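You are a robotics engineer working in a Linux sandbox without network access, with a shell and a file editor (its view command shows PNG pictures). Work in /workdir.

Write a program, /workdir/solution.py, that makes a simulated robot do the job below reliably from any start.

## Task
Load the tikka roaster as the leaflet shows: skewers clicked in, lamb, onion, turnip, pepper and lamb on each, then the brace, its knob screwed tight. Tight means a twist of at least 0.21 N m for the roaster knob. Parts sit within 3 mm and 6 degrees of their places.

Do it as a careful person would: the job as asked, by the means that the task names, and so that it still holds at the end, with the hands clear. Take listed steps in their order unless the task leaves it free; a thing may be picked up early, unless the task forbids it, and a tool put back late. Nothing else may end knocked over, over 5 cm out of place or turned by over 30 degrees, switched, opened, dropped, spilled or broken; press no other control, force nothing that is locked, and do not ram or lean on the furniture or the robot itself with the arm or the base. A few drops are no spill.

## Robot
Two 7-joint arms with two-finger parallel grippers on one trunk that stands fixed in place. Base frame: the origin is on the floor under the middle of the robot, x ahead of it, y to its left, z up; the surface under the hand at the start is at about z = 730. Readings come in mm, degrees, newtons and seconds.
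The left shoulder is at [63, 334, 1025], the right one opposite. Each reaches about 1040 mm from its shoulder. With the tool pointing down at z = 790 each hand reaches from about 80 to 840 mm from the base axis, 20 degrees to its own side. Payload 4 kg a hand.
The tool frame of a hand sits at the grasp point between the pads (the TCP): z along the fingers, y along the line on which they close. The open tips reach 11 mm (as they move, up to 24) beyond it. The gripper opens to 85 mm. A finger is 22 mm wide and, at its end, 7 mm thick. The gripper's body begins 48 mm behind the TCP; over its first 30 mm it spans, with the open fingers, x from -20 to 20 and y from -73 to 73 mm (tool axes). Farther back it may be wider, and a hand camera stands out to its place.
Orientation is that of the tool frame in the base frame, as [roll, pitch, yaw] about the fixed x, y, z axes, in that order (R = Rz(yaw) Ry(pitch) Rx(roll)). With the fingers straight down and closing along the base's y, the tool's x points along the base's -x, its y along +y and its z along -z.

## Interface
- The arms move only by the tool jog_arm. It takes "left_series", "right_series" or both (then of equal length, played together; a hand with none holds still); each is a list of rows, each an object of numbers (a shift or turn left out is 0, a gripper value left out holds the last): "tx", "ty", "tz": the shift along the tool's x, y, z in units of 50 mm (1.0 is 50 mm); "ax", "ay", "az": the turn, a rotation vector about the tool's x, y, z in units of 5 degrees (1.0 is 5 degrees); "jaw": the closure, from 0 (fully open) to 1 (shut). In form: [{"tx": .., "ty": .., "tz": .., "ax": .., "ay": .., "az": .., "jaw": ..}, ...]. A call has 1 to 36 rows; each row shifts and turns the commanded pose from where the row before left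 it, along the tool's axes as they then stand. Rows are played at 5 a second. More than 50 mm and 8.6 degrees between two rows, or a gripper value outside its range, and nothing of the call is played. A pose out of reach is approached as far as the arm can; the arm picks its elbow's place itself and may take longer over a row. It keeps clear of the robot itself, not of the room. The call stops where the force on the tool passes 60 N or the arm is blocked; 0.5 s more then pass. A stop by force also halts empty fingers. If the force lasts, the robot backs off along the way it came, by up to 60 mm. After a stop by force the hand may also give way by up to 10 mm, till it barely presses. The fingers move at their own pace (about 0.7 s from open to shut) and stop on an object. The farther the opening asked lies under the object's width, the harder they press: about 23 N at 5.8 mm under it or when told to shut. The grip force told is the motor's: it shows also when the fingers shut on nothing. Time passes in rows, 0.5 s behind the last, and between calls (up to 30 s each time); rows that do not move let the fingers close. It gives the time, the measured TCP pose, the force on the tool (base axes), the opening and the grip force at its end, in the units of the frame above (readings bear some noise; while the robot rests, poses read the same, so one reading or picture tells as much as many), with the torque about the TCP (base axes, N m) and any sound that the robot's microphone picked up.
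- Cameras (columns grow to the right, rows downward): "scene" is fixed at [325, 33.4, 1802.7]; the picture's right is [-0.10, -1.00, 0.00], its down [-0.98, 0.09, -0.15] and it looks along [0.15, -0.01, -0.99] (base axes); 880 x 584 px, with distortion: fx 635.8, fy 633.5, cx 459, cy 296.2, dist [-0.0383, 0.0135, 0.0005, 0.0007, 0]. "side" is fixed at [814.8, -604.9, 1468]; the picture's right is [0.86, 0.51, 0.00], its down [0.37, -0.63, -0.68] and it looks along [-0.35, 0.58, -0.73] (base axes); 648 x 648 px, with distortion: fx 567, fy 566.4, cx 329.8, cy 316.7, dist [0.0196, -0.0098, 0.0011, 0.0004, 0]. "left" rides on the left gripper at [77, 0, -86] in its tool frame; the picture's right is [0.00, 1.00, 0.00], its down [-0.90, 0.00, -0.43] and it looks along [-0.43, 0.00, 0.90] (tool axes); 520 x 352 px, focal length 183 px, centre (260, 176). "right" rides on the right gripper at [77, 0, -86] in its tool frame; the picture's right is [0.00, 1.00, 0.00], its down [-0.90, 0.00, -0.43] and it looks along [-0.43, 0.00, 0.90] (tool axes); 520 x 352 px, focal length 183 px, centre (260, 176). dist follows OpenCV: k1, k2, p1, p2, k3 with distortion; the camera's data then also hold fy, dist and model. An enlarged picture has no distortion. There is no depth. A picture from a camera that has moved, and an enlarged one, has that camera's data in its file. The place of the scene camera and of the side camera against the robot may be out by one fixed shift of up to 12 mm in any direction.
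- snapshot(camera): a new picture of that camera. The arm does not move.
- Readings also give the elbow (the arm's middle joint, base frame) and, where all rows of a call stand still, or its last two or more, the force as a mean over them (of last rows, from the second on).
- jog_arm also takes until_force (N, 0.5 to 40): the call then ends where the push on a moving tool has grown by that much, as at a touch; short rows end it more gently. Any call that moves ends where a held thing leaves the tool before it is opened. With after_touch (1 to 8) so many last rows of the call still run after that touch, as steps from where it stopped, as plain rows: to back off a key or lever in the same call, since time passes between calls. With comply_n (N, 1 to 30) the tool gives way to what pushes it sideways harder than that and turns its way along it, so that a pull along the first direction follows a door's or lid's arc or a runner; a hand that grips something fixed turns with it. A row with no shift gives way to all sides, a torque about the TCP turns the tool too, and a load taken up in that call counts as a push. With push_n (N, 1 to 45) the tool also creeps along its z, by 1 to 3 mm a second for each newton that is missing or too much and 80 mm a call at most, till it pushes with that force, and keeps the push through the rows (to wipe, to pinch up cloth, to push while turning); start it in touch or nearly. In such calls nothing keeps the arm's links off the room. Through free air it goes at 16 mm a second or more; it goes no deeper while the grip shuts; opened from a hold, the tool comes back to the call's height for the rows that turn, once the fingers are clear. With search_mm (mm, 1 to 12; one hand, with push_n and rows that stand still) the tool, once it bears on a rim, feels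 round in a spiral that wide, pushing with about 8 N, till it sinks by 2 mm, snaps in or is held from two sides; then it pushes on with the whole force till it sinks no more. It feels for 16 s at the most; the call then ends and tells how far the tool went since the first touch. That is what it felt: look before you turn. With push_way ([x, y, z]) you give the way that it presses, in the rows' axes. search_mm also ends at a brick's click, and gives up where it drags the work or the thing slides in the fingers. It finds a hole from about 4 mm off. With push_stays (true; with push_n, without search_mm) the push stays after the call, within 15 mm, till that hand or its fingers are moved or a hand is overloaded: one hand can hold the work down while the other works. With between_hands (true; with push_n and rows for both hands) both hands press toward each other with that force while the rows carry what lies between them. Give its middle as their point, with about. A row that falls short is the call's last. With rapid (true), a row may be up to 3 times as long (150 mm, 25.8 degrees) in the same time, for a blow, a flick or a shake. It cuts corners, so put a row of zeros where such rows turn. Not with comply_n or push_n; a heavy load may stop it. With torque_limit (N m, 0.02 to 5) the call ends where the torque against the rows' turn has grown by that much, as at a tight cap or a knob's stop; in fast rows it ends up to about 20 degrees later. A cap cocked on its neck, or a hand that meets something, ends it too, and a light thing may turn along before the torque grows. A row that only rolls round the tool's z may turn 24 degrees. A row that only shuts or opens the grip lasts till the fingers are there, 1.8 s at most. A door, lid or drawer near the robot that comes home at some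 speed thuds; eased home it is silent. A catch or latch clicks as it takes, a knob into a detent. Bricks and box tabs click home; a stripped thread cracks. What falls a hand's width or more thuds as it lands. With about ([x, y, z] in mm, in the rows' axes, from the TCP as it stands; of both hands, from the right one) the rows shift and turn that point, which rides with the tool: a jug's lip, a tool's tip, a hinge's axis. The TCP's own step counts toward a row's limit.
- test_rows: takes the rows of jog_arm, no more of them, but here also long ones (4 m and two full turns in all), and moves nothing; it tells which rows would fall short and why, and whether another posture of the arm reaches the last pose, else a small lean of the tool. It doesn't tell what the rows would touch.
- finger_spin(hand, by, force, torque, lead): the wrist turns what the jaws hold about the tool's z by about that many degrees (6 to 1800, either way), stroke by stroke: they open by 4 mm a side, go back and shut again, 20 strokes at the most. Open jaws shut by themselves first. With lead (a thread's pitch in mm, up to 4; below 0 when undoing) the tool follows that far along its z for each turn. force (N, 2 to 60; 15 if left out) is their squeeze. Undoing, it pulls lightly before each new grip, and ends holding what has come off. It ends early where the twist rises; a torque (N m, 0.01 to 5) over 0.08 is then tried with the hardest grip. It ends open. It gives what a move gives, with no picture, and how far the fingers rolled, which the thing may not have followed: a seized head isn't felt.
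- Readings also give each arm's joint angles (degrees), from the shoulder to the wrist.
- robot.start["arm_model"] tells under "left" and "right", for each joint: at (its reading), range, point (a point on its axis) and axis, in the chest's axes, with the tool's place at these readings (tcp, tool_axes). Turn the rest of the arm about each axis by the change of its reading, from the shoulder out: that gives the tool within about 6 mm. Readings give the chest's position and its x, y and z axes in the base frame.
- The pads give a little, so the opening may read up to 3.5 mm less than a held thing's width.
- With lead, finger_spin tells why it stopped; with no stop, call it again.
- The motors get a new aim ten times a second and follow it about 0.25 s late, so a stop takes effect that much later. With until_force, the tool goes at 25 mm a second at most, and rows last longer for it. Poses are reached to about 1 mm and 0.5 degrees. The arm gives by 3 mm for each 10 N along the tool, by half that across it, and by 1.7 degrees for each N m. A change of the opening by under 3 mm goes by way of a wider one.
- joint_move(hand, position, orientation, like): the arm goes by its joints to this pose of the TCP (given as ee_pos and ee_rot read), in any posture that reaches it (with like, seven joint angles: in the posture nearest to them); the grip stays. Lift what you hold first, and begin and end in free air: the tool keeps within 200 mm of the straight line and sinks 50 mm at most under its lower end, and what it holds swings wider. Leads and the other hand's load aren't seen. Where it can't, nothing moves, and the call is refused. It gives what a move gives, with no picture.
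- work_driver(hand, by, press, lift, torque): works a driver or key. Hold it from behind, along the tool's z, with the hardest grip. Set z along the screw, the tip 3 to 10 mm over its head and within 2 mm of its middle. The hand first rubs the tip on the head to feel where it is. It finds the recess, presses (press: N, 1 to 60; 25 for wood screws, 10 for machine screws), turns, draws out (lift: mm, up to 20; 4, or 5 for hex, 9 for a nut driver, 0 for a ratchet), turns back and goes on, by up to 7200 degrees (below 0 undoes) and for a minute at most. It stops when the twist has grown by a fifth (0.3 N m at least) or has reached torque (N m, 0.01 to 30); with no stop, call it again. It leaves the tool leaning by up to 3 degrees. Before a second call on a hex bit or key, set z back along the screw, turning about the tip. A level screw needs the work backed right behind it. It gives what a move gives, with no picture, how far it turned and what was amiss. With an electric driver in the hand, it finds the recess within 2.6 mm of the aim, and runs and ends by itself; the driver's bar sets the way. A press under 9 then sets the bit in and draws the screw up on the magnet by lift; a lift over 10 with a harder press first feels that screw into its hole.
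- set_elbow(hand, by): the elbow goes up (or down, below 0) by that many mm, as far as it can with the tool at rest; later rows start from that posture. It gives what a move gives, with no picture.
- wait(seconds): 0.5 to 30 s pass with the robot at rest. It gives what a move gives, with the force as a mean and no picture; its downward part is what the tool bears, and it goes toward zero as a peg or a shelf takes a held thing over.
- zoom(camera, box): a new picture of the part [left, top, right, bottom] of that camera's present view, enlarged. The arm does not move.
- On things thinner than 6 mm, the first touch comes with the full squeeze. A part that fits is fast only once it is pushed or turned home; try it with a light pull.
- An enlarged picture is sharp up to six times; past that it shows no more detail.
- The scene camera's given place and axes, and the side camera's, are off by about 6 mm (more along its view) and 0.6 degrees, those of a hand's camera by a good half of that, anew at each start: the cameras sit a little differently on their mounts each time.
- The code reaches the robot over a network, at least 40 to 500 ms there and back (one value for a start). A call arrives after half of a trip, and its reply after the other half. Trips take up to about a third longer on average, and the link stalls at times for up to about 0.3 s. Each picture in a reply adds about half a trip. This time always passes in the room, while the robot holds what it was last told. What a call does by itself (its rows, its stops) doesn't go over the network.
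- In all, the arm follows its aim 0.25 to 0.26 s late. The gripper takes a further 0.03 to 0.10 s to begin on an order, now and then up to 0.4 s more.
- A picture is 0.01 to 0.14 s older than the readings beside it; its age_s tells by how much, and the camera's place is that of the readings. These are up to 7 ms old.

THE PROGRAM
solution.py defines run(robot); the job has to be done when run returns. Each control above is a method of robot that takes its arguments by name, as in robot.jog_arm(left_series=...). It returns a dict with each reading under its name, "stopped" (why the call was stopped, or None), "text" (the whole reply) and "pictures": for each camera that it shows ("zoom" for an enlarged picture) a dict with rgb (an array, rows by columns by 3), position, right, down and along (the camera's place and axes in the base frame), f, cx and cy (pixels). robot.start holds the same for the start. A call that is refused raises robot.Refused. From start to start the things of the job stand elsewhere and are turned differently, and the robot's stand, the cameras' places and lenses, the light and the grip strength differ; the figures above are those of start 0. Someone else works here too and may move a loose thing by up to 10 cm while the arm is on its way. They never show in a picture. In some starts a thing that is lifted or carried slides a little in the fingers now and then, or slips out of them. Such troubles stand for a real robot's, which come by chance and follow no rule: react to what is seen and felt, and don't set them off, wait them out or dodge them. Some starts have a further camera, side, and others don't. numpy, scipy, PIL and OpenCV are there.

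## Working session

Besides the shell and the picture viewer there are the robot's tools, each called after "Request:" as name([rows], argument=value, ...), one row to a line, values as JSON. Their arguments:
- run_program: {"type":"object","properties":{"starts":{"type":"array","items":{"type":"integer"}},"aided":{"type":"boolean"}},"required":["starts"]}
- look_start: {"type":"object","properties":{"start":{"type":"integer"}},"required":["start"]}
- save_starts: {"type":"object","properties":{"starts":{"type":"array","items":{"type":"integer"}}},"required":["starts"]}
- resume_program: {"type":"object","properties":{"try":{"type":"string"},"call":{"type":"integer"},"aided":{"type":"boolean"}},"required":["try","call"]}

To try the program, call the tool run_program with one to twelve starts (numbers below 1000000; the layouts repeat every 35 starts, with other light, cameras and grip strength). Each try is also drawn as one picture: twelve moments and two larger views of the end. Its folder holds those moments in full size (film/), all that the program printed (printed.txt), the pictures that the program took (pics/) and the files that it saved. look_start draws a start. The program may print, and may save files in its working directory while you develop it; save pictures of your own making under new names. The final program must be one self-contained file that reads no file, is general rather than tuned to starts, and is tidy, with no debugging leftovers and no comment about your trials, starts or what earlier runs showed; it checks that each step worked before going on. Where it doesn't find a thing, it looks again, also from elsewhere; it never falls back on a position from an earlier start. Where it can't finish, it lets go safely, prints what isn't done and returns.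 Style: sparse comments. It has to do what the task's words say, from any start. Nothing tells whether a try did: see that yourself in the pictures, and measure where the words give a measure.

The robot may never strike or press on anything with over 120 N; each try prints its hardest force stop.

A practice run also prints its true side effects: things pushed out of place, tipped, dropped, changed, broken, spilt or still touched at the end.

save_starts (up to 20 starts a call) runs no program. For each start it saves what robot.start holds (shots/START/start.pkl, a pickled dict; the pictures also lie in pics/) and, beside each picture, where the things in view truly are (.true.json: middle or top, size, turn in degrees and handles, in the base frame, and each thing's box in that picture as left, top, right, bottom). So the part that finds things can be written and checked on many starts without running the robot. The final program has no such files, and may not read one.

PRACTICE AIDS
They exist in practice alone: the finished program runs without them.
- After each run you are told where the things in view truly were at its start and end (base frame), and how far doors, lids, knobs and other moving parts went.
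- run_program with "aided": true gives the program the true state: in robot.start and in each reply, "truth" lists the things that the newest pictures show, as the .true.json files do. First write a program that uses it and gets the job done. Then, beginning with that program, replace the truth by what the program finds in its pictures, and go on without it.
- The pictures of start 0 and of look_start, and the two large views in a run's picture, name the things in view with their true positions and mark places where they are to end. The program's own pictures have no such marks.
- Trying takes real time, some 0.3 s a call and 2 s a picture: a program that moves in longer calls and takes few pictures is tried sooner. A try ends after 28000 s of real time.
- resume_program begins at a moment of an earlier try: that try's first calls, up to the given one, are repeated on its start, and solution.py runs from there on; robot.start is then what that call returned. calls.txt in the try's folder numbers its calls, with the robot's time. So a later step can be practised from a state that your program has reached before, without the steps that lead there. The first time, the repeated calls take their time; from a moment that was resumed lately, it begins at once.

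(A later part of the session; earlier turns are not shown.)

View /workdir/v/a.png

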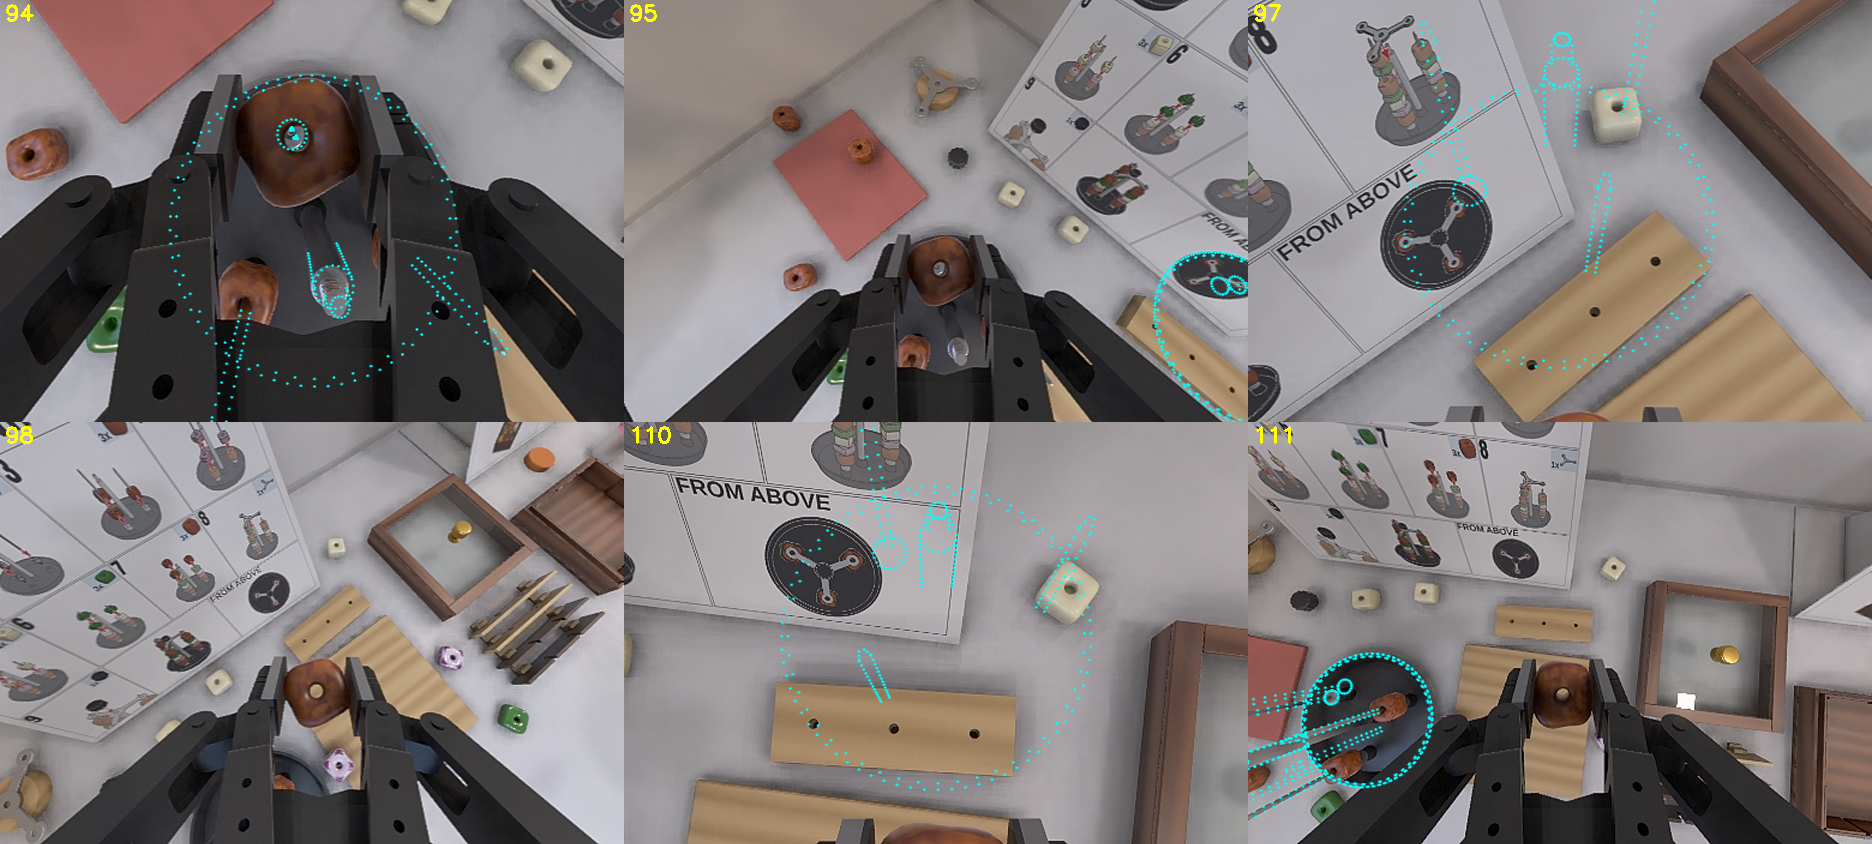

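```bash
cd /workdir; wc -l src/*.py; cat src/h_job.py
```

```text
  117 src/a_core.py
  275 src/b_shot.py
   78 src/c_things.py
  418 src/d_parts.py
  215 src/e_scene.py
  152 src/f_arm.py
  222 src/g_plan.py
  415 src/h_job.py
  134 src/x_dev.py
 2026 total


TILES = [[0, 0, 312, 211], [208, 0, 520, 211]]
SURVEY_SHIFTS = [(0, 0), (50, -80), (-40, 30), (70, 40)]
NUDGES = [0, 0, 0, 2.5, -2.5, 5, -5]
TIGHT = 0.3


class Unfinished(Exception):
    """The job can't be carried on."""


class Job:
    def __init__(self, robot):
        readings = dict(robot.start)
        self.arms = [Arm(robot, readings, name) for name in ("right", "left")]
        self.scene = Scene(wall=frame(self.arms[1].kinematics.shoulder + [0, 150, 0]))
        self.roaster = self.scene.roaster
        self.planner = Planner(self.scene, self.arms)
        self.surveys, self.entering, self.lost = 0, None, None

    # Moving

    def withdraw(self, arm):
        """Brings a hand up to hovering height, by the way it went down."""
        legs = [(pose, step) for pose, step in zip(arm.way_out, (12, 40)) if pose[2, 3] > arm.tool[2, 3] + 3]
        arm.way_out = []
        if legs:
            arm.move(*legs)
        free = raised(arm.tool, extremities(arm.opening, arm.load, arm.load and arm.load.held))
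        if free[2, 3] > arm.tool[2, 3] + 15:
            arm.move((free, 25))

    def go(self, arm, path):
        self.withdraw(arm)
        for roundabout in (False, True, True):
            *stops, end = self.planner.route(arm, path, roundabout)
            try:
                for posture in stops:
                    arm.swing(arm.kinematics.forward(posture)[2], posture)
                if np.abs(end - arm.joints).max() > 24:
                    arm.swing(path[0], end)
                elif norm(arm.tool - path[0]) > 0.5:
                    arm.move((path[0], 45))
                return
            except arm.robot.Refused:
                continue
        raise Setback(f"the {arm.name} arm found no way")

    def park(self, arm):
        if not arm.resting:
            self.go(arm, arm.rest[None])

    def travel(self, arm, path):
        for other in self.arms:
            if other is not arm and (self.surveys or other.name == "right"):
                self.park(other)
        self.go(arm, path)

    # Looking

    def photograph(self):
        """Wide and enlarged pictures of the whole counter, from other places each time."""
        shift = SURVEY_SHIFTS[self.surveys % len(SURVEY_SHIFTS)]
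        wide, tiles = [], []
        for arm, y in zip(self.arms, (-130, 270)):
            shots = []
            for x, tilt in ((370, 0), (570, 25)):
                self.travel(arm, frame([x + shift[0], y + shift[1], TABLE + 280], down(0, tilt))[None])
                if arm.opening < 80:
                    arm.set_opening(OPEN)
                shots += [arm.look(box=box) for box in (None, *TILES)]
            if not self.surveys:
                arm.camera.balance(shots, grid(np.array([380, 100, TABLE]), (110, 330), 8))
            wide += shots[::3]
            tiles += [shot for shot in shots if shot not in wide]
        self.surveys += 1
        return wide, tiles

    def take_stock(self, wide, tiles):
        self.scene.parts = [part for kind in dict.fromkeys(self.roaster.lacking())
                            for part in self.scene.search(kind, tiles)]
        points = grid(np.array([430, 60, TABLE]), (130, 300), 4)
        self.scene.bare = points, colour_share("bare", wide, points)

    def get_to_know(self):
        for _ in SURVEY_SHIFTS:
            wide, tiles = self.photograph()
            (wall, wall_seen), (leaflet, leaflet_seen) = find_wall(wide[2:]), find_leaflet(wide)
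            if wall_seen > 0.4 and leaflet_seen > 0.4 and self.roaster.find(wide):
                break
        else:
            raise Unfinished("the roaster and its leaflet weren't found")
        self.scene.wall, self.scene.leaflet = wall, leaflet
        for arm in self.arms[::-1]:
            self.calibrate(arm)
        self.scene.wall, self.scene.leaflet = find_wall(wide[2:])[0], find_leaflet(wide)[0]
        self.take_stock(wide, tiles)

    def look_round(self, arm, point, radius):
        """Pictures of a place from four sides."""
        shots = []
        for turn, tilt, aside in ((-60, 5, 90), (0, 45, -70), (0, 22, 0), (60, 5, -90)):
            turned, more = (a.ravel() for a in np.meshgrid(np.arange(-60, 61, 15), np.arange(-20, 31, 10)))
            R = down(bearing(point - arm.kinematics.shoulder) + turn + turned, tilt + more)
            poses = viewpoint(point, R, tilt + more - 14, HOVER + 15, aside)
            self.travel(arm, self.planner.best_view(arm, poses, (turned / 80) ** 2 + (more / 25) ** 2)[None])
            if arm.opening < 80:
                arm.set_opening(OPEN)
            shots.append(arm.look(point, radius))
        return shots

    def calibrate(self, arm):
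        """Finds how the hand's camera sits on its mount, from several views of the empty roaster."""
        for _ in range(4):
            if self.roaster.calibrate(arm.camera, self.look_round(arm, self.roaster.at + 25 * UP, 125)):
                return
            if not self.roaster.find([arm.look()]):
                self.roaster.find(self.photograph()[0])
        raise Unfinished(f"the {arm.name} camera couldn't be set by the roaster")

    def see_roaster(self, arm):
        """Brings the roaster's place up to date; returns the picture, or None if it has been moved."""
        before = self.roaster.pose
        shot = arm.look_past_load(self.roaster.at + 30 * UP, 125)
        if self.roaster.fit([shot], [4, 2.5, 1.5, 1]) > 0.35 and norm((self.roaster.pose - before)[:3, 3]) < 5:
            return shot
        self.roaster.pose = before
        self.find_roaster(arm.look_past_load())
        return None

    def find_roaster(self, shot):
        if self.roaster.find([shot]):
            self.roaster.find_turn([shot], 2)
            self.roaster.fit([shot], [4, 2.5, 1.5])

    def see_load(self, arm):
        part = arm.load
        part.follow(arm.look(part.middle, part.radius))
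        part.held = inverse(arm.tool) @ part.pose

    def look_again(self, kind, point):
        """Searches the neighbourhood of a point afresh for parts of a kind."""
        point = np.clip(point, COUNTER - [240, 300, -15], COUNTER + [130, 220, 15])
        shots = self.look_round(self.arms[int(point[1] > self.roaster.at[1])], point, 170)
        self.see_dish(shots)
        found = self.scene.search(kind, shots, point, 230)
        self.scene.parts = found + [part for part in self.scene.parts
                                    if not (isinstance(part, kind) and any(part.beside(new) for new in found))]

    def choose(self, kind):
        """The next part of a kind; an awkward one goes first, while there is a choice of places for it."""
        needed = self.roaster.lacking().count(kind)
        for again in range(2 * len(SURVEY_SHIFTS)):
            known = sorted((part for part in self.scene.parts if isinstance(part, kind)), key=self.scene.doubt)
            known = [part for part in known[:needed] if self.scene.doubt(part) < (1.5 if again > 1 else 0.8)]
            if len(known) == needed or known and (self.lost is None or again > 1):
                self.lost = None
                return max(known, key=lambda part: lean(part.pose) / 90 + self.roaster.holds(part.at)
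                           - 2 * self.scene.doubt(part))
            if again == 0 and self.lost is not None:
                self.look_again(kind, self.lost)
            elif again % 3 == 2:
                self.look_again(kind, self.roaster.at)
            else:
                wide, tiles = self.photograph()
                self.see_dish(wide)
                self.take_stock(wide, tiles)
        raise Unfinished(f"no {kind.kind} was found")

    def lose(self, part):
        self.scene.parts.remove(part)
        self.lost = part.middle

    def see_dish(self, shots):
        """Checks by its rim that the roaster still stands where it stood."""
        before = self.roaster.pose
        rim = placed(before, self.roaster.outline(UP)[:72])
        shots = [shot for shot in shots if np.isfinite(views_of([shot], rim[:, :3], 1.4)).mean() > 0.5]
        if shots and edge_score(shots, rim, np.eye(4), 3) < 0.35:
            self.find_roaster(shots[0])

    # Taking

    def examine(self, plan, part):
        """Two close views of a part, the second from above the grip."""
        arm, hover = plan.arm, plan.path[0]
        aside = self.planner.best_view(arm, shifted(hover, np.outer([-80, 80], unit(hover[:3, 1] * [1, 1, 0]))))
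        self.travel(arm, np.array([aside, *plan.path]))
        if arm.opening < 60:
            arm.set_opening(70)
        shots = [arm.look(part.middle, max(part.radius, 75))]
        arm.move((hover, 40))
        self.see_dish([arm.look()])
        return shots + [arm.look(part.middle, max(part.radius, 75))]

    def locate(self, part, shots):
        before = part.pose
        if not part.locate(self.scene, shots):
            part.pose = before
            self.lose(part)
            raise Setback(f"the {part.kind} isn't where it was seen")

    def plan_pick(self, part, keen):
        plan = self.planner.picking(part, self.roaster.goal(part), keen)
        if plan.cost > 16:
            raise Setback(f"there is no safe grip on the {part.kind}")
        return plan

    def pick(self, part):
        grip = np.zeros((4, 4))
        try:
            plan = self.plan_pick(part, 0.2)
            grip = plan.path[2]
            shots = self.examine(plan, part)
            self.locate(part, shots)
            plan = self.plan_pick(part, 0.5)
            for _ in range(2):
                arm, grip = plan.arm, plan.path[2]
                self.travel(arm, plan.path)
                arm.way_out = [plan.path[1], plan.path[0]]
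                arm.move((plan.path[1], 35), opening=plan.opening)
                shots.append(arm.look(part.middle, part.radius))
                self.locate(part, shots)
                plan = self.plan_pick(part, 3)
                if plan.arm is arm and norm(turn_between(arm.tool, plan.path[1])) < 18:
                    self.take(arm, part, plan)
                    return plan
            raise Setback(f"the way the {part.kind} lies is unclear")
        except Setback:
            self.scene.misses.append((type(part)(part.pose), grip))
            raise

    def take(self, arm, part, plan):
        _, near, grip = plan.path
        out = unit((near - grip)[:3, 3])
        if arm.distance_to(near) > 2 or abs(arm.opening - plan.opening) > 3:
            arm.move((near, 10), opening=plan.opening)
        part.handle, part.lay = plan.handle, part.pose[:3, :3]
        spare = part.thin * (fingertip(part.width) - apply(plan.held, part.handle[None])[0, 2])
        free = arm.jog((shifted(grip, 28 * out), 5), until_force=4) and arm.jog((shifted(grip, 5 * out), 4), until_force=4)
        if not (free and arm.jog((shifted(grip, -5 * part.thin * out), 1.5), until_force=3.5)):
            if (arm.tool - grip)[:3, 3] @ out > max(spare, 4):
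                raise Setback(f"a finger met something beside the {part.kind}")
            arm.move((shifted(arm.tool, (fingertip(part.width) - fingertip(plan.opening) + 0.4) * out), 2))
        part.pose = grip @ plan.held
        if isinstance(part, Brace) and part.origin is not None:
            self.scene.puck = part.origin
        try:
            arm.grasp(part)
        except Setback:
            arm.set_opening(plan.opening)
            raise
        self.withdraw(arm)

    # Fitting

    def put_down(self, arm):
        part = arm.load
        plan = self.planner.placing(arm, part, part.held, self.scene.resting_place(part))
        _, over_it, above, low = plan.path
        self.travel(arm, plan.path[1:])
        arm.way_out = [above, over_it]
        arm.move((above, 30))
        arm.align(above)
        arm.jog((shifted(low, 8 * UP), 5), (shifted(low, -4 * UP), 1.5), until_force=3.5)
        arm.move((shifted(arm.tool, UP), 2))
        arm.release(12)
        self.withdraw(arm)

    def enter(self, arm, part, goal, seated, height):
        """Lowers a part onto its seat; returns whether it got far enough to be let go."""
        def at(height):
            return shifted(seated, height * UP)

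        arm.heard = ""
        if isinstance(part, Piece):
            if arm.jog((at(goal.rise + 3), 5), (at(goal.rise - 16), 2), until_force=4):
                arm.jog((at(height), 5), until_force=6)
            return arm.tool[2, 3] - seated[2, 3] < goal.rise - 11
        arm.jog((at(goal.rise + 3), 4), (at(-10), 1.2), until_force=12 if isinstance(part, Skewer) else 4)
        home = arm.tool[2, 3] - seated[2, 3] < max(goal.slack, 3.5 if isinstance(part, Skewer) else 1)
        if isinstance(part, Skewer):
            return "snap" in arm.heard or home and not arm.jog((shifted(arm.tool, 7 * UP), 0.7), until_force=3)
        return home

    def bring(self, arm, plan, goal, by_sight, nudge):
        """Carries the load to just above its seat; returns the tool's pose at the seat, or None if the roaster moved."""
        part = arm.load
        self.travel(arm, plan.path)
        if by_sight:
            self.see_load(arm)
        for last in (False, True):
            if self.see_roaster(arm) is None:
                return None
            seated = self.roaster.pose @ plan.seat @ inverse(part.held)
            seated = shifted(seated, nudge * unit(np.cross(UP, seated[:3, 1])))
            above = shifted(seated, (goal.rise + 12) * UP)
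            arm.way_out = [above, raised(above, extremities(arm.opening, part, part.held), level=SAFE + 5)]
            if not last:
                arm.move((arm.way_out[1], 35), (above, 25))
        arm.align(above)
        return seated

    def place(self, arm):
        part = arm.load
        goal, gripped, misses = self.roaster.goal(part), part.held, 0
        for _ in range(len(NUDGES) + 3):
            part.held = gripped
            plan = self.planner.placing(arm, part, gripped, goal)
            if plan.cost > 14 or misses == len(NUDGES):
                break
            try:
                seated = self.bring(arm, plan, goal, misses != 1, NUDGES[misses])
            except Setback:
                if not arm.holding:
                    raise
                goal.shun(plan.seat)
                continue
            if seated is None:
                continue
            self.entering = arm, part, plan
            if self.enter(arm, part, goal, seated, plan.height):
                if isinstance(part, Knob):
                    return self.tighten(arm)
                arm.release(9)
                if not self.confirm():
                    raise Setback(f"the {part.kind} doesn't show in its place")
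                return
            print(f"The {part.kind} didn't go in; looking again.")
            self.withdraw(arm)
            self.entering, misses = None, misses + 1
        raise Setback(f"the {part.kind} couldn't be fitted from this grip")

    def confirm(self):
        """Looks whether the part last brought to the roaster sits there."""
        arm, part, plan = self.entering
        self.withdraw(arm)
        for aside in (0, 50, -50):
            arm.move((plan.path[0] @ frame([0, aside, 0]), 40), opening=70)
            shot = self.see_roaster(arm) or self.see_roaster(arm)
            part.pose = self.roaster.pose @ plan.seat
            seated = shot is not None and part.shows(shot)
            if seated:
                break
        self.entering = None
        if seated:
            self.scene.parts.remove(part)
            self.roaster.add(part, plan.seat)
        else:
            self.lose(part)
        return seated

    def tighten(self, arm):
        knob, arm.load, self.entering = arm.load, None, None
        for _ in range(8):
            reply = arm.call("finger_spin", hand=arm.name, by=1800, force=15, torque=TIGHT, lead=1.25)
            if reply["stopped"]:
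                break
        self.roaster.tight = "torque" in (reply["stopped"] or "")
        arm.set_opening(50)
        self.scene.parts.remove(knob)
        if not self.roaster.tight:
            raise Unfinished("the knob didn't come tight")

    def recover(self):
        """Leaves both hands empty and lifted."""
        for arm in self.arms:
            if arm.load and arm.holding:
                self.entering = None
                self.withdraw(arm)
                self.put_down(arm)
            elif arm.load:
                if not self.entering:
                    self.lose(arm.load)
                arm.release(12)
            self.withdraw(arm)
        if self.entering:
            self.confirm()

    def carry_out(self):
        self.get_to_know()
        setbacks = 0
        while self.roaster.lacking():
            left = len(self.roaster.lacking())
            try:
                self.recover()
                plan = self.pick(self.choose(self.roaster.lacking()[0]))
                if plan.relay:
                    self.put_down(plan.arm)
                else:
                    self.place(plan.arm)
            except Setback as setback:
                print(f"Trying again: {setback}.")
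            setbacks = 0 if len(self.roaster.lacking()) < left else setbacks + 1
            if setbacks > 10:
                raise Unfinished(f"the next {self.roaster.lacking()[0].kind} couldn't be fitted")

    def stand_back(self):
        for step in (self.recover, self.recover, *(lambda arm=arm: self.park(arm) for arm in self.arms)):
            try:
                step()
            except Setback as setback:
                print(f"While standing back: {setback}.")


def run(robot):
    job = Job(robot)
    try:
        job.carry_out()
    except (Unfinished, Setback) as reason:
        print(f"Stopped: {reason}.")
    job.stand_back()
    lacking = [kind.kind for kind in job.roaster.lacking()]
    print("Not done: " + ", ".join(lacking) if lacking else "The roaster is loaded and its knob is tight.")
```

```bash
cd /workdir; cat src/a_core.py src/b_shot.py src/c_things.py
```

```text
from itertools import product

import cv2
import numpy as np
from scipy.optimize import least_squares
from scipy.spatial import cKDTree
from scipy.spatial.transform import Rotation

UP = np.array([0.0, 0.0, 1.0])
TABLE, BOARD = 730.0, 739.0
norm, inverse = np.linalg.norm, np.linalg.inv


class Setback(Exception):
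    """A step went wrong and may be tried again."""


def unit(v):
    return v / (norm(v, axis=-1, keepdims=True) + 1e-12)


def spin(axis, degrees):
    """Rotation matrices about a coordinate axis (0, 1 or 2)."""
    a = np.radians(degrees)
    i, j = (axis + 1) % 3, (axis + 2) % 3
    R = np.zeros(np.shape(a) + (3, 3))
    R[..., axis, axis] = 1
    R[..., i, i] = R[..., j, j] = np.cos(a)
    R[..., j, i] = np.sin(a)
    R[..., i, j] = -np.sin(a)
    return R


def rotation(vector):
    return Rotation.from_rotvec(vector, degrees=True).as_matrix()


def frame(p=(0, 0, 0), R=np.eye(3)):
    T = np.zeros(np.broadcast_shapes(np.shape(p)[:-1], np.shape(R)[:-2]) + (4, 4))
    T[..., :3, :3], T[..., :3, 3], T[..., 3, 3] = R, p, 1
    return T


def shifted(T, shift):
    return frame(T[..., :3, 3] + shift, T[..., :3, :3])


def apply(T, P):
    return P @ np.swapaxes(T[..., :3, :3], -1, -2) + T[..., None, :3, 3]


def rigid(model, points):
    """The poses that carry the model's points closest to each set of points."""
    middle = points.mean(-2)
    u, _, v = np.linalg.svd(np.swapaxes(points - middle[..., None, :], -1, -2) @ (model - model.mean(0)))
    u[..., 2] *= np.linalg.det(u @ v)[..., None]
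    return frame(middle, u @ v) @ frame(-model.mean(0))


def down(heading, tilt):
    """Tool pointing down, camera toward heading, then tilted so that it points that way."""
    return spin(2, heading) @ spin(0, 180) @ spin(1, tilt)


def bearing(v):
    return np.degrees(np.arctan2(v[..., 1], v[..., 0]))


def lean(T):
    return np.degrees(np.arccos(np.clip(T[..., 2, 2], -1, 1)))


def zyz(R):
    return bearing(R[..., 2]), lean(R), 180 - bearing(R[..., 2, :])


def over(value, limit):
    return np.maximum(value - limit, 0)


class Kinematics:
    UPPER, FORE, HAND = 420.8, 314.4, 309.5
    SWIVELS = np.arange(-60, 61, 10.0)

    def __init__(self, side, chest):
        self.side = side
        self.shoulder = np.array(chest) + [60, 330 * side, 0]
        self.signs = np.array([-side, 1, side, 1, side, 1, side])

    def forward(self, q):
        a = np.moveaxis(q * self.signs, -1, 0)
        upper = spin(2, a[0]) @ spin(1, a[1]) @ spin(2, a[2])
        fore = upper @ spin(1, a[3])
        R = fore @ spin(2, a[4]) @ spin(1, a[5]) @ spin(2, a[6] + 180)
        elbow = self.shoulder + self.UPPER * upper[..., 2]
        wrist = elbow + self.FORE * fore[..., 2]
        return elbow, wrist, frame(wrist + self.HAND * R[..., 2], R)

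    def postures(self, T):
        """Joint angles for each elbow swivel and both wrist folds: (..., postures, 7)."""
        w = T[..., None, :3, 3] - self.HAND * T[..., None, :3, 2] - self.shoulder
        d, a, b = norm(w, axis=-1), self.UPPER, self.FORE
        bend = np.degrees(np.arccos(np.clip((d * d - a * a - b * b) / (2 * a * b), -1, 1)))
        lift = np.degrees(np.arccos(np.clip((d * d + a * a - b * b) / (2 * a * d), -1, 1)))
        aim = spin(2, bearing(w)) @ spin(1, np.degrees(np.arccos(w[..., 2] / d)))
        upper = aim @ spin(2, self.SWIVELS) @ spin(1, -lift)
        wrist = np.swapaxes(upper @ spin(1, bend), -1, -2) @ T[..., None, :3, :3] @ spin(2, 180)
        q = np.stack(np.broadcast_arrays(*zyz(upper), bend, *zyz(wrist)), -1)
        folded = q * [1, 1, 1, 1, 1, -1, 1] + [0, 0, 0, 0, 180, 0, 180]
        return (np.concatenate([q, folded], -2) * self.signs + 180) % 360 - 180

    def strain(self, q):
        """About 0 for an easy posture, over 1 near a joint limit or a singularity."""
        a = np.abs(np.moveaxis(q, -1, 0))
        terms = [over(a[4], 135) / 28, over(a[6], 140) / 24, over(55, a[3]) / 30, over(a[3], 128) / 8,
                 over(20, a[3]) / 4, over(32, a[5]) / 18, over(a[5], 95) / 15, over(22, a[1]) / 14, a[2] / 200]
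        return sum(t * t for t in terms)


MOUNT = frame([76.8, 0, -86.5], spin(2, 90) @ spin(0, -25.5))
FOCAL, PICTURE = 183.2, np.array([520, 352])


def fingertip(opening):
    """How far the fingertips reach beyond the TCP."""
    return np.interp(opening, [0, 18, 35, 56, 70, 85], [23.5, 23.5, 23, 19.5, 16, 11])


def hand_boxes(opening):
    """The hand as boxes in the tool frame: (box, low or high corner, xyz)."""
    y, tip = opening / 2, fingertip(opening)
    finger = [[(-11, y, tip - 14), (11, y + 8, tip)], [(-11, y, tip - 38), (11, y + 14, tip - 14)],
              [(-14, y - 6, tip - 52), (14, y + 30, tip - 38)], [(-20, y - 14, tip - 68), (20, y + 38, tip - 52)],
              [(-20, 0, -95), (20, 73, min(-48, tip - 68))]]
    body = [[(-38, -45, -400), (38, 45, -85)], [(-56, -20, -120), (-20, 20, -78)], [(62, -16, -122), (100, 16, -78)],
            [(20, -10, -135), (70, 10, -104)], [(0, -50, -166), (78, 50, -136)]]
    return np.sort(np.concatenate([finger, np.array(finger) * [1, -1, 1], body]), axis=1)


def box_corners(boxes):
    return np.where(CORNERS > 0, boxes[:, 1:], boxes[:, :1])


def grid(centre, reach, step):
    """Level points round a centre: (x, y, xyz)."""
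    x, y = (np.arange(-r, r + step / 2, step) for r in np.broadcast_to(reach, 2))
    return centre + np.stack(np.broadcast_arrays(x[:, None], y, 0), -1)


def sample(image, uv):
    at = np.nan_to_num(uv, nan=-9).reshape(-1, 2).astype(np.float32) - 0.5
    n = len(at)
    at = np.resize(at, (n // 1024 + 1, 1024, 2))
    values = cv2.remap(image, at, None, cv2.INTER_LINEAR, borderValue=(np.nan,) * 4)
    return values.reshape((-1,) + image.shape[2:])[:n].reshape(uv.shape[:-1] + image.shape[2:])


def hues(log):
    """Red, yellow, green and light of log colours."""
    red, yellow = log[..., 0] - log[..., 1], log[..., 1] - log[..., 2]
    return red, yellow, yellow - 1.2 * red, log.mean(-1)


class Shot:
    """A hand camera's picture as white-balanced log colours; what the hand hides is NaN."""

    def __init__(self, picture, camera, tool, opening):
        self.camera, self.tool, self.rgb = camera, tool, picture["rgb"]
        self.f, self.centre = picture["f"], np.array([picture["cx"], picture["cy"]])
        self.log = cv2.GaussianBlur(np.log(self.rgb.astype(np.float32) + 10), (0, 0), 0.8)
        margin = 0.8 if camera.calibrated else 6
        fingers = box_corners(hand_boxes(opening)[:10] + [[-margin], [margin]])
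        self.hide(apply(tool, np.maximum(fingers, [-99, -99, -75])))
        if camera.white is not None:
            self.balance()

    def balance(self):
        """Takes out the camera's white and then the light's local tint, as the bare counter shows it."""
        self.log -= self.camera.white
        cells = np.maximum(PICTURE * (self.eye[2] - TABLE) / self.f / 6, 4).astype(int)
        small, tint = cv2.resize(self.log, cells, interpolation=cv2.INTER_AREA), 0
        for limit in (0.12, 0.06):
            red, _, green, light = hues(small - tint)
            plain = (np.abs(green) < limit) & (np.abs(red) < limit + 0.04) & (light > -1.1)
            channels = np.where(plain, np.moveaxis(small, -1, 0) - light, np.nan)
            tint = np.stack([mean_over(channel, disc(13), 0.12) for channel in channels], -1)
        self.log -= cv2.resize(tint, PICTURE)

    def hide(self, bodies):
        """Blanks out convex bodies, each given by its corners."""
        hidden = np.zeros(self.log.shape[:2], np.uint8)
        for body in bodies:
            corners = self.project(body)
            corners = corners[np.isfinite(corners[:, 0])]
            if len(corners):
                cv2.fillConvexPoly(hidden, cv2.convexHull(corners.astype(np.int32)), 1)
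        self.log[hidden > 0] = np.nan

    @property
    def pose(self):
        return self.tool @ self.camera.mount

    @property
    def eye(self):
        return self.pose[:3, 3]

    def project(self, P):
        pose = self.pose
        q = (P - pose[:3, 3]) @ pose[:3, :3]
        return q[..., :2] / np.where(q[..., 2:] > 1, q[..., 2:], np.nan) * self.f + self.centre

    def rays(self, uv):
        xy = (uv - self.centre) / self.f
        return unit(np.concatenate([xy, np.ones_like(xy[..., :1])], -1)) @ self.pose[:3, :3].T

    def on_level(self, uv, z):
        ray = self.rays(uv)
        return self.eye + ray * (z - self.eye[2]) / ray[..., 2:]

    def scale(self, P):
        """Pixels to the millimetre at P."""
        return self.f / ((P - self.eye) @ self.pose[:3, 2])

    def colours(self, P):
        return sample(self.log, self.project(P))

    def across(self, P, tangents):
        """Where outline points appear, and the picture's direction across the outline there."""
        uv = self.project(P)
        along = unit(self.project(P + 0.1 * tangents) - uv)
        return uv, np.stack([-along[..., 1], along[..., 0]], -1)

    def step(self, uv, normal, polarity, width=0.8):
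        """Edge strength: the rise in brightness (polarity 1 or -1) or any change of colour (0)."""
        change = sample(self.log, uv + width * normal) - sample(self.log, uv - width * normal)
        return np.where(polarity == 0, norm(change, axis=-1) / 1.7, polarity * change.mean(-1))


class Camera:
    def __init__(self):
        self.mount, self.calibrated, self.white = MOUNT, False, None

    def balance(self, shots, bare_points):
        """Takes the usual colour at these points for white."""
        self.white = np.nanmedian([shot.colours(bare_points) for shot in shots[::3]], (0, 1, 2)).astype(np.float32)
        for shot in shots:
            shot.balance()


def outline(points, tangents, polarity=0):
    """Rows of point, tangent and edge polarity."""
    points, tangents = np.broadcast_arrays(points, tangents)
    return np.concatenate([points, tangents, np.full(points.shape[:-1] + (1,), polarity)], -1).reshape(-1, 7)


def circle(centre, radius, count, polarity=0, R=np.eye(3)):
    turns = R @ spin(2, np.arange(count) * 360 / count)
    return outline(centre + radius * turns[..., 0], turns[..., 1], polarity)


def line(a, b, count, polarity=0):
    a, b = np.array(a, float), np.array(b, float)
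    return outline(a + np.linspace(0, 1, count)[:, None] * (b - a), unit(b - a), polarity)


def polygon(corners, spacing):
    sides = zip(corners, np.roll(corners, -1, 0))
    return np.vstack([line(a, b, int(norm(b - a) / spacing) + 2)[1:-1] for a, b in sides])


def placed(T, model):
    return np.c_[apply(T, model[:, :3]), model[:, 3:6] @ T[:3, :3].T, model[:, 6]]


def flanks(a, b, radii, count, eye):
    """The two edges that a rod or a cone from a to b shows to the eye."""
    side = unit(np.cross(b - a, a - eye))
    return np.vstack([line(a + k * radii[0] * side, b + k * radii[-1] * side, count) for k in (1, -1)])


def silhouette(model, thickness, eye):
    """A plate's outline as the eye sees it: the lower edge where its side faces the eye."""
    facing = np.cross(eye - model[:, :3], model[:, 3:6])[:, 2] > 0
    return model - np.outer(facing, [0, 0, thickness, 0, 0, 0, 0])


def edge_score(shots, model, poses, slack=1.0):
    """How well an outline, set at each of the poses, lies on edges of the pictures."""
    total = count = 0
    for shot in shots:
        P, tangents = apply(poses, model[:, :3]), model[:, 3:6] @ np.swapaxes(poses[..., :3, :3], -1, -2)
        uv, normal = shot.across(P, tangents)
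        strength = shot.step(uv, normal, model[:, 6], np.maximum(slack * shot.scale(P), 0.8)[..., None])
        total = total + np.nansum(np.tanh(strength / 0.15), -1)
        count = count + np.isfinite(strength).sum(-1)
    return total / np.maximum(count, 0.5 * len(model))


def find_edges(shot, model, reach):
    """For each outline point the strongest edge within reach (mm) across it; NaN where there is none."""
    uv, normal = shot.across(model[:, :3], model[:, 3:6])
    scale = shot.scale(model[:, :3])[:, None]
    offsets = np.linspace(-1, 1, 25) * np.maximum(reach * scale, 1.5)
    strength = shot.step(uv[:, None] + offsets[..., None] * normal[:, None], normal[:, None], model[:, 6:])
    seen = np.isfinite(strength).all(1)
    strength, i = np.nan_to_num(strength), np.arange(len(uv))
    peak = strength.argmax(1)
    j = np.clip(peak, 1, 23)
    before, top, after = strength[i, j - 1], strength[i, j], strength[i, j + 1]
    offset = offsets[i, j] + (offsets[:, 1] - offsets[:, 0]) * (before - after) / (2 * (before - 2 * top + after) - 1e-6)
    offset[~seen | (peak != j) | (top < 0.03)] = np.nan
    return uv + offset[:, None] * normal, normal / scale, seen


def fit_outline(shots, model, x, spread, reaches):
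    """Moves the parameters x of model(x, shot) onto the pictures' edges; spread is how far each may be off.
    Returns them with the share of the visible outline that lies on an edge."""
    start = x = np.array(x, float)
    spread = np.array(spread, float)
    for reach in reaches:
        edges = [find_edges(shot, model(x, shot), reach) for shot in shots]

        def misses(x):
            found = []
            for shot, (uv, normal, _) in zip(shots, edges):
                points = model(x, shot)[:, :3]
                found.append(((shot.project(points) - uv) * normal).sum(1))
            return np.concatenate(found)

        miss = misses(x)
        slopes = np.stack([(misses(x + step) - miss) / 1e-3 for step in np.diag(spread) * 1e-3], 1)
        usable = np.isfinite(slopes).all(1)
        miss, slopes, change = miss[usable], slopes[usable], np.zeros(len(x))
        for width in reach * np.array([1, 0.7, 0.5, 0.35, 0.25, 0.25]):
            weights = 1 / (1 + ((miss + slopes @ change) / width) ** 2) ** 2 / (0.3 + width) ** 2
            change = -np.linalg.solve(slopes.T * weights @ slopes + np.eye(len(x)),
                                      slopes.T * weights @ miss + (x - start) / spread)
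        x = x + change * spread
    seen = sum(e[2].sum() for e in edges)
    return x, np.sum(np.abs(misses(x)) < reaches[-1] / 2) / max(seen, 0.25 * len(usable))


def flat_edges(shot, points):
    """The edges seen at a grid of level points, as doubled directions of length 0 to 1."""
    view = np.stack([cv2.GaussianBlur(c, (3, 3), 0.6) for c in np.moveaxis(shot.colours(points), -1, 0)], -1)
    gx, gy = np.gradient(view, axis=(0, 1))
    edges = ((gx + 1j * gy) ** 2).sum(-1)
    return edges / (np.abs(edges) + 1e-3)


def spread_over(values, kernel):
    return cv2.filter2D(np.nan_to_num(values).astype(np.float32), -1, kernel.astype(np.float32),
                        borderType=cv2.BORDER_CONSTANT)


def mean_over(values, kernel, least=0.4):
    return spread_over(values, kernel) / np.maximum(spread_over(np.isfinite(values), kernel), least)


def disc(outer, inner=0.0):
    r = norm(grid(np.zeros(3), int(outer) + 1, 1), axis=-1)
    kernel = (r <= outer) & (r >= inner)
    return kernel / kernel.sum()


def peaks(score, points, floor, apart):
    """The best places of a score over a grid of points, best first."""
    found, score = [], score.copy()
    while score.max() > floor and len(found) < 20:
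        at = np.unravel_index(score.argmax(), score.shape)
        found.append((points[at], score[at]))
        score[norm((points - points[at])[..., :2], axis=-1) < apart] = floor
    return found


def match_flat(shots, model, points, turns, bonus=0):
    """Searches a grid of level points for a flat outline; returns poses with their scores (0 to 1), best first."""
    step = points[1, 0, 0] - points[0, 0, 0]
    edges = np.array([flat_edges(shot, points) for shot in shots])
    edges = np.nansum(edges, 0) / np.maximum(np.isfinite(edges).sum(0), 1)
    best, heading = np.full(edges.shape, -2.0), np.zeros(edges.shape)
    for turn in turns:
        m = placed(frame(R=spin(2, turn)), model)
        cells = np.round(m[:, :2] / step).astype(int)
        half = np.abs(cells).max(0)
        kernel = np.zeros(2 * half + 1, complex)
        np.add.at(kernel, tuple((cells + half).T), -(m[:, 3] + 1j * m[:, 4]) ** 2 / len(m))
        score = spread_over(edges.real, kernel.real) + spread_over(edges.imag, kernel.imag) + bonus
        heading[score > best] = turn
        best = np.maximum(best, score)
    return [(frame(at[:3], spin(2, at[3])), score) for at, score in peaks(best, np.dstack([points, heading]), -2, 60)]


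COUNTER, COUNTER_REACH = np.array([590.0, 110.0, TABLE]), (380, 520)
THIRDS = spin(2, np.array([0, 120, 240]))
ALL_ROUND = spin(2, np.arange(0, 360, 15))
SOCKETS = THIRDS @ np.array([56.0, 0, 0])
DISH, RIM, BOSS, COLLAR, SHOULDER, STUD, ROD = 4.5, 22.0, 19.2, 32.6, 152.0, 170.0, 133.5
LEAFLET = np.array([[0, 210, 0], [0, -210, 0], [0, -210, 297], [0, 210, 297]]) @ spin(1, 30).T
STAND = np.array([[25, 78, 0], [-25, 78, 0], [-25, -78, 0], [25, -78, 0]], float)


def coloured(name, log):
    red, yellow, green, light = hues(log)
    return {"lamb": lambda: (red > 0.33) & (yellow > -0.15) & (np.abs(yellow - 0.8 * red + 0.38) > 0.085),
            "onion": lambda: (green < -0.1) & (yellow < np.minimum(0.16 - 0.45 * red, 0.04)) & (light > -1.1),
            "turnip": lambda: (green > 0.075) & (np.abs(red) < 0.115) & (light > -0.95),
            "pepper": lambda: red < -0.25,
            "wood": lambda: (np.abs(red - 0.2) < 0.1) & (green > 0.05) & (yellow > 0.22),
            "board": lambda: coloured("wood", log) | (red > 0.4) & (np.abs(yellow - 0.8 * red + 0.38) < 0.085),
            "black": lambda: (light < -0.65) & (np.abs(red) < 0.2) & (np.abs(yellow) < 0.2),
            "bare": lambda: (np.abs(green) < 0.075) & (np.abs(red) < 0.12) & (light > -1.05)}[name]()


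def views_of(shots, points, steepest=10.0):
    """The colours of the points in each picture, but for those seen at too flat an angle."""
    views = np.array([shot.colours(points) for shot in shots])
    for view, shot in zip(views, shots):
        ray = shot.eye - points
        view[norm(ray[..., :2], axis=-1) > steepest * ray[..., 2]] = np.nan
    return views


def colour_share(name, shots, points, steepest=10.0):
    """For each point, the share of the pictures that show this colour there; NaN where none shows it."""
    views = views_of(shots, points, steepest)
    seen = np.isfinite(views[..., 0]).sum(0)
    return coloured(name, views).sum(0) / np.where(seen, seen, np.nan)


def balls(points, radius):
    points = np.reshape(points, (-1, 3))
    return np.c_[points, np.full(len(points), radius)]


def column(foot, top, radius, spacing=5):
    return balls(np.linspace(foot, top, int(norm(top - foot) / spacing) + 2), radius)


def placed_balls(T, body):
    return np.c_[apply(T, body[:, :3]), body[:, 3]]


def nudged(pose, x, pivot=np.zeros(3)):
    return pose @ frame(pivot + x[:3], rotation(x[3:])) @ frame(-pivot)


def find_wall(shots):
    points = grid(COUNTER + [0, 470, 0], (350, 200), 2)
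    return match_flat(shots, line([-300, 0, 0], [300, 0, 0], 150), points, np.arange(-4, 4.1, 0.25))[0]


def find_leaflet(shots):
    points = grid(COUNTER + [220, -60, 6], (130, 400), 2)
    foot = match_flat(shots, line(*LEAFLET[:2], 100), points, np.arange(-6, 6.1, 0.5))[0][0]
    poses = foot @ frame(grid(np.zeros(3), (15, 200), 3).reshape(-1, 3))
    scores = edge_score(shots, polygon(LEAFLET, 12), poses, 2.5)
    return poses[scores.argmax()], scores.max()


def find_stand(shots, centre, reach):
    points = grid(centre + 18 * UP, reach, 2)
    wood = spread_over(colour_share("wood", shots, points), disc(16))
    return match_flat(shots, polygon(STAND, 3), points, np.arange(0, 180, 3), np.minimum(wood, 0.25) - 0.25)[0]


def seen_from(pose, shot):
    """Where the eye is in the frame of a pose."""
    return (shot.eye - pose[:3, 3]) @ pose[:3, :3]
```

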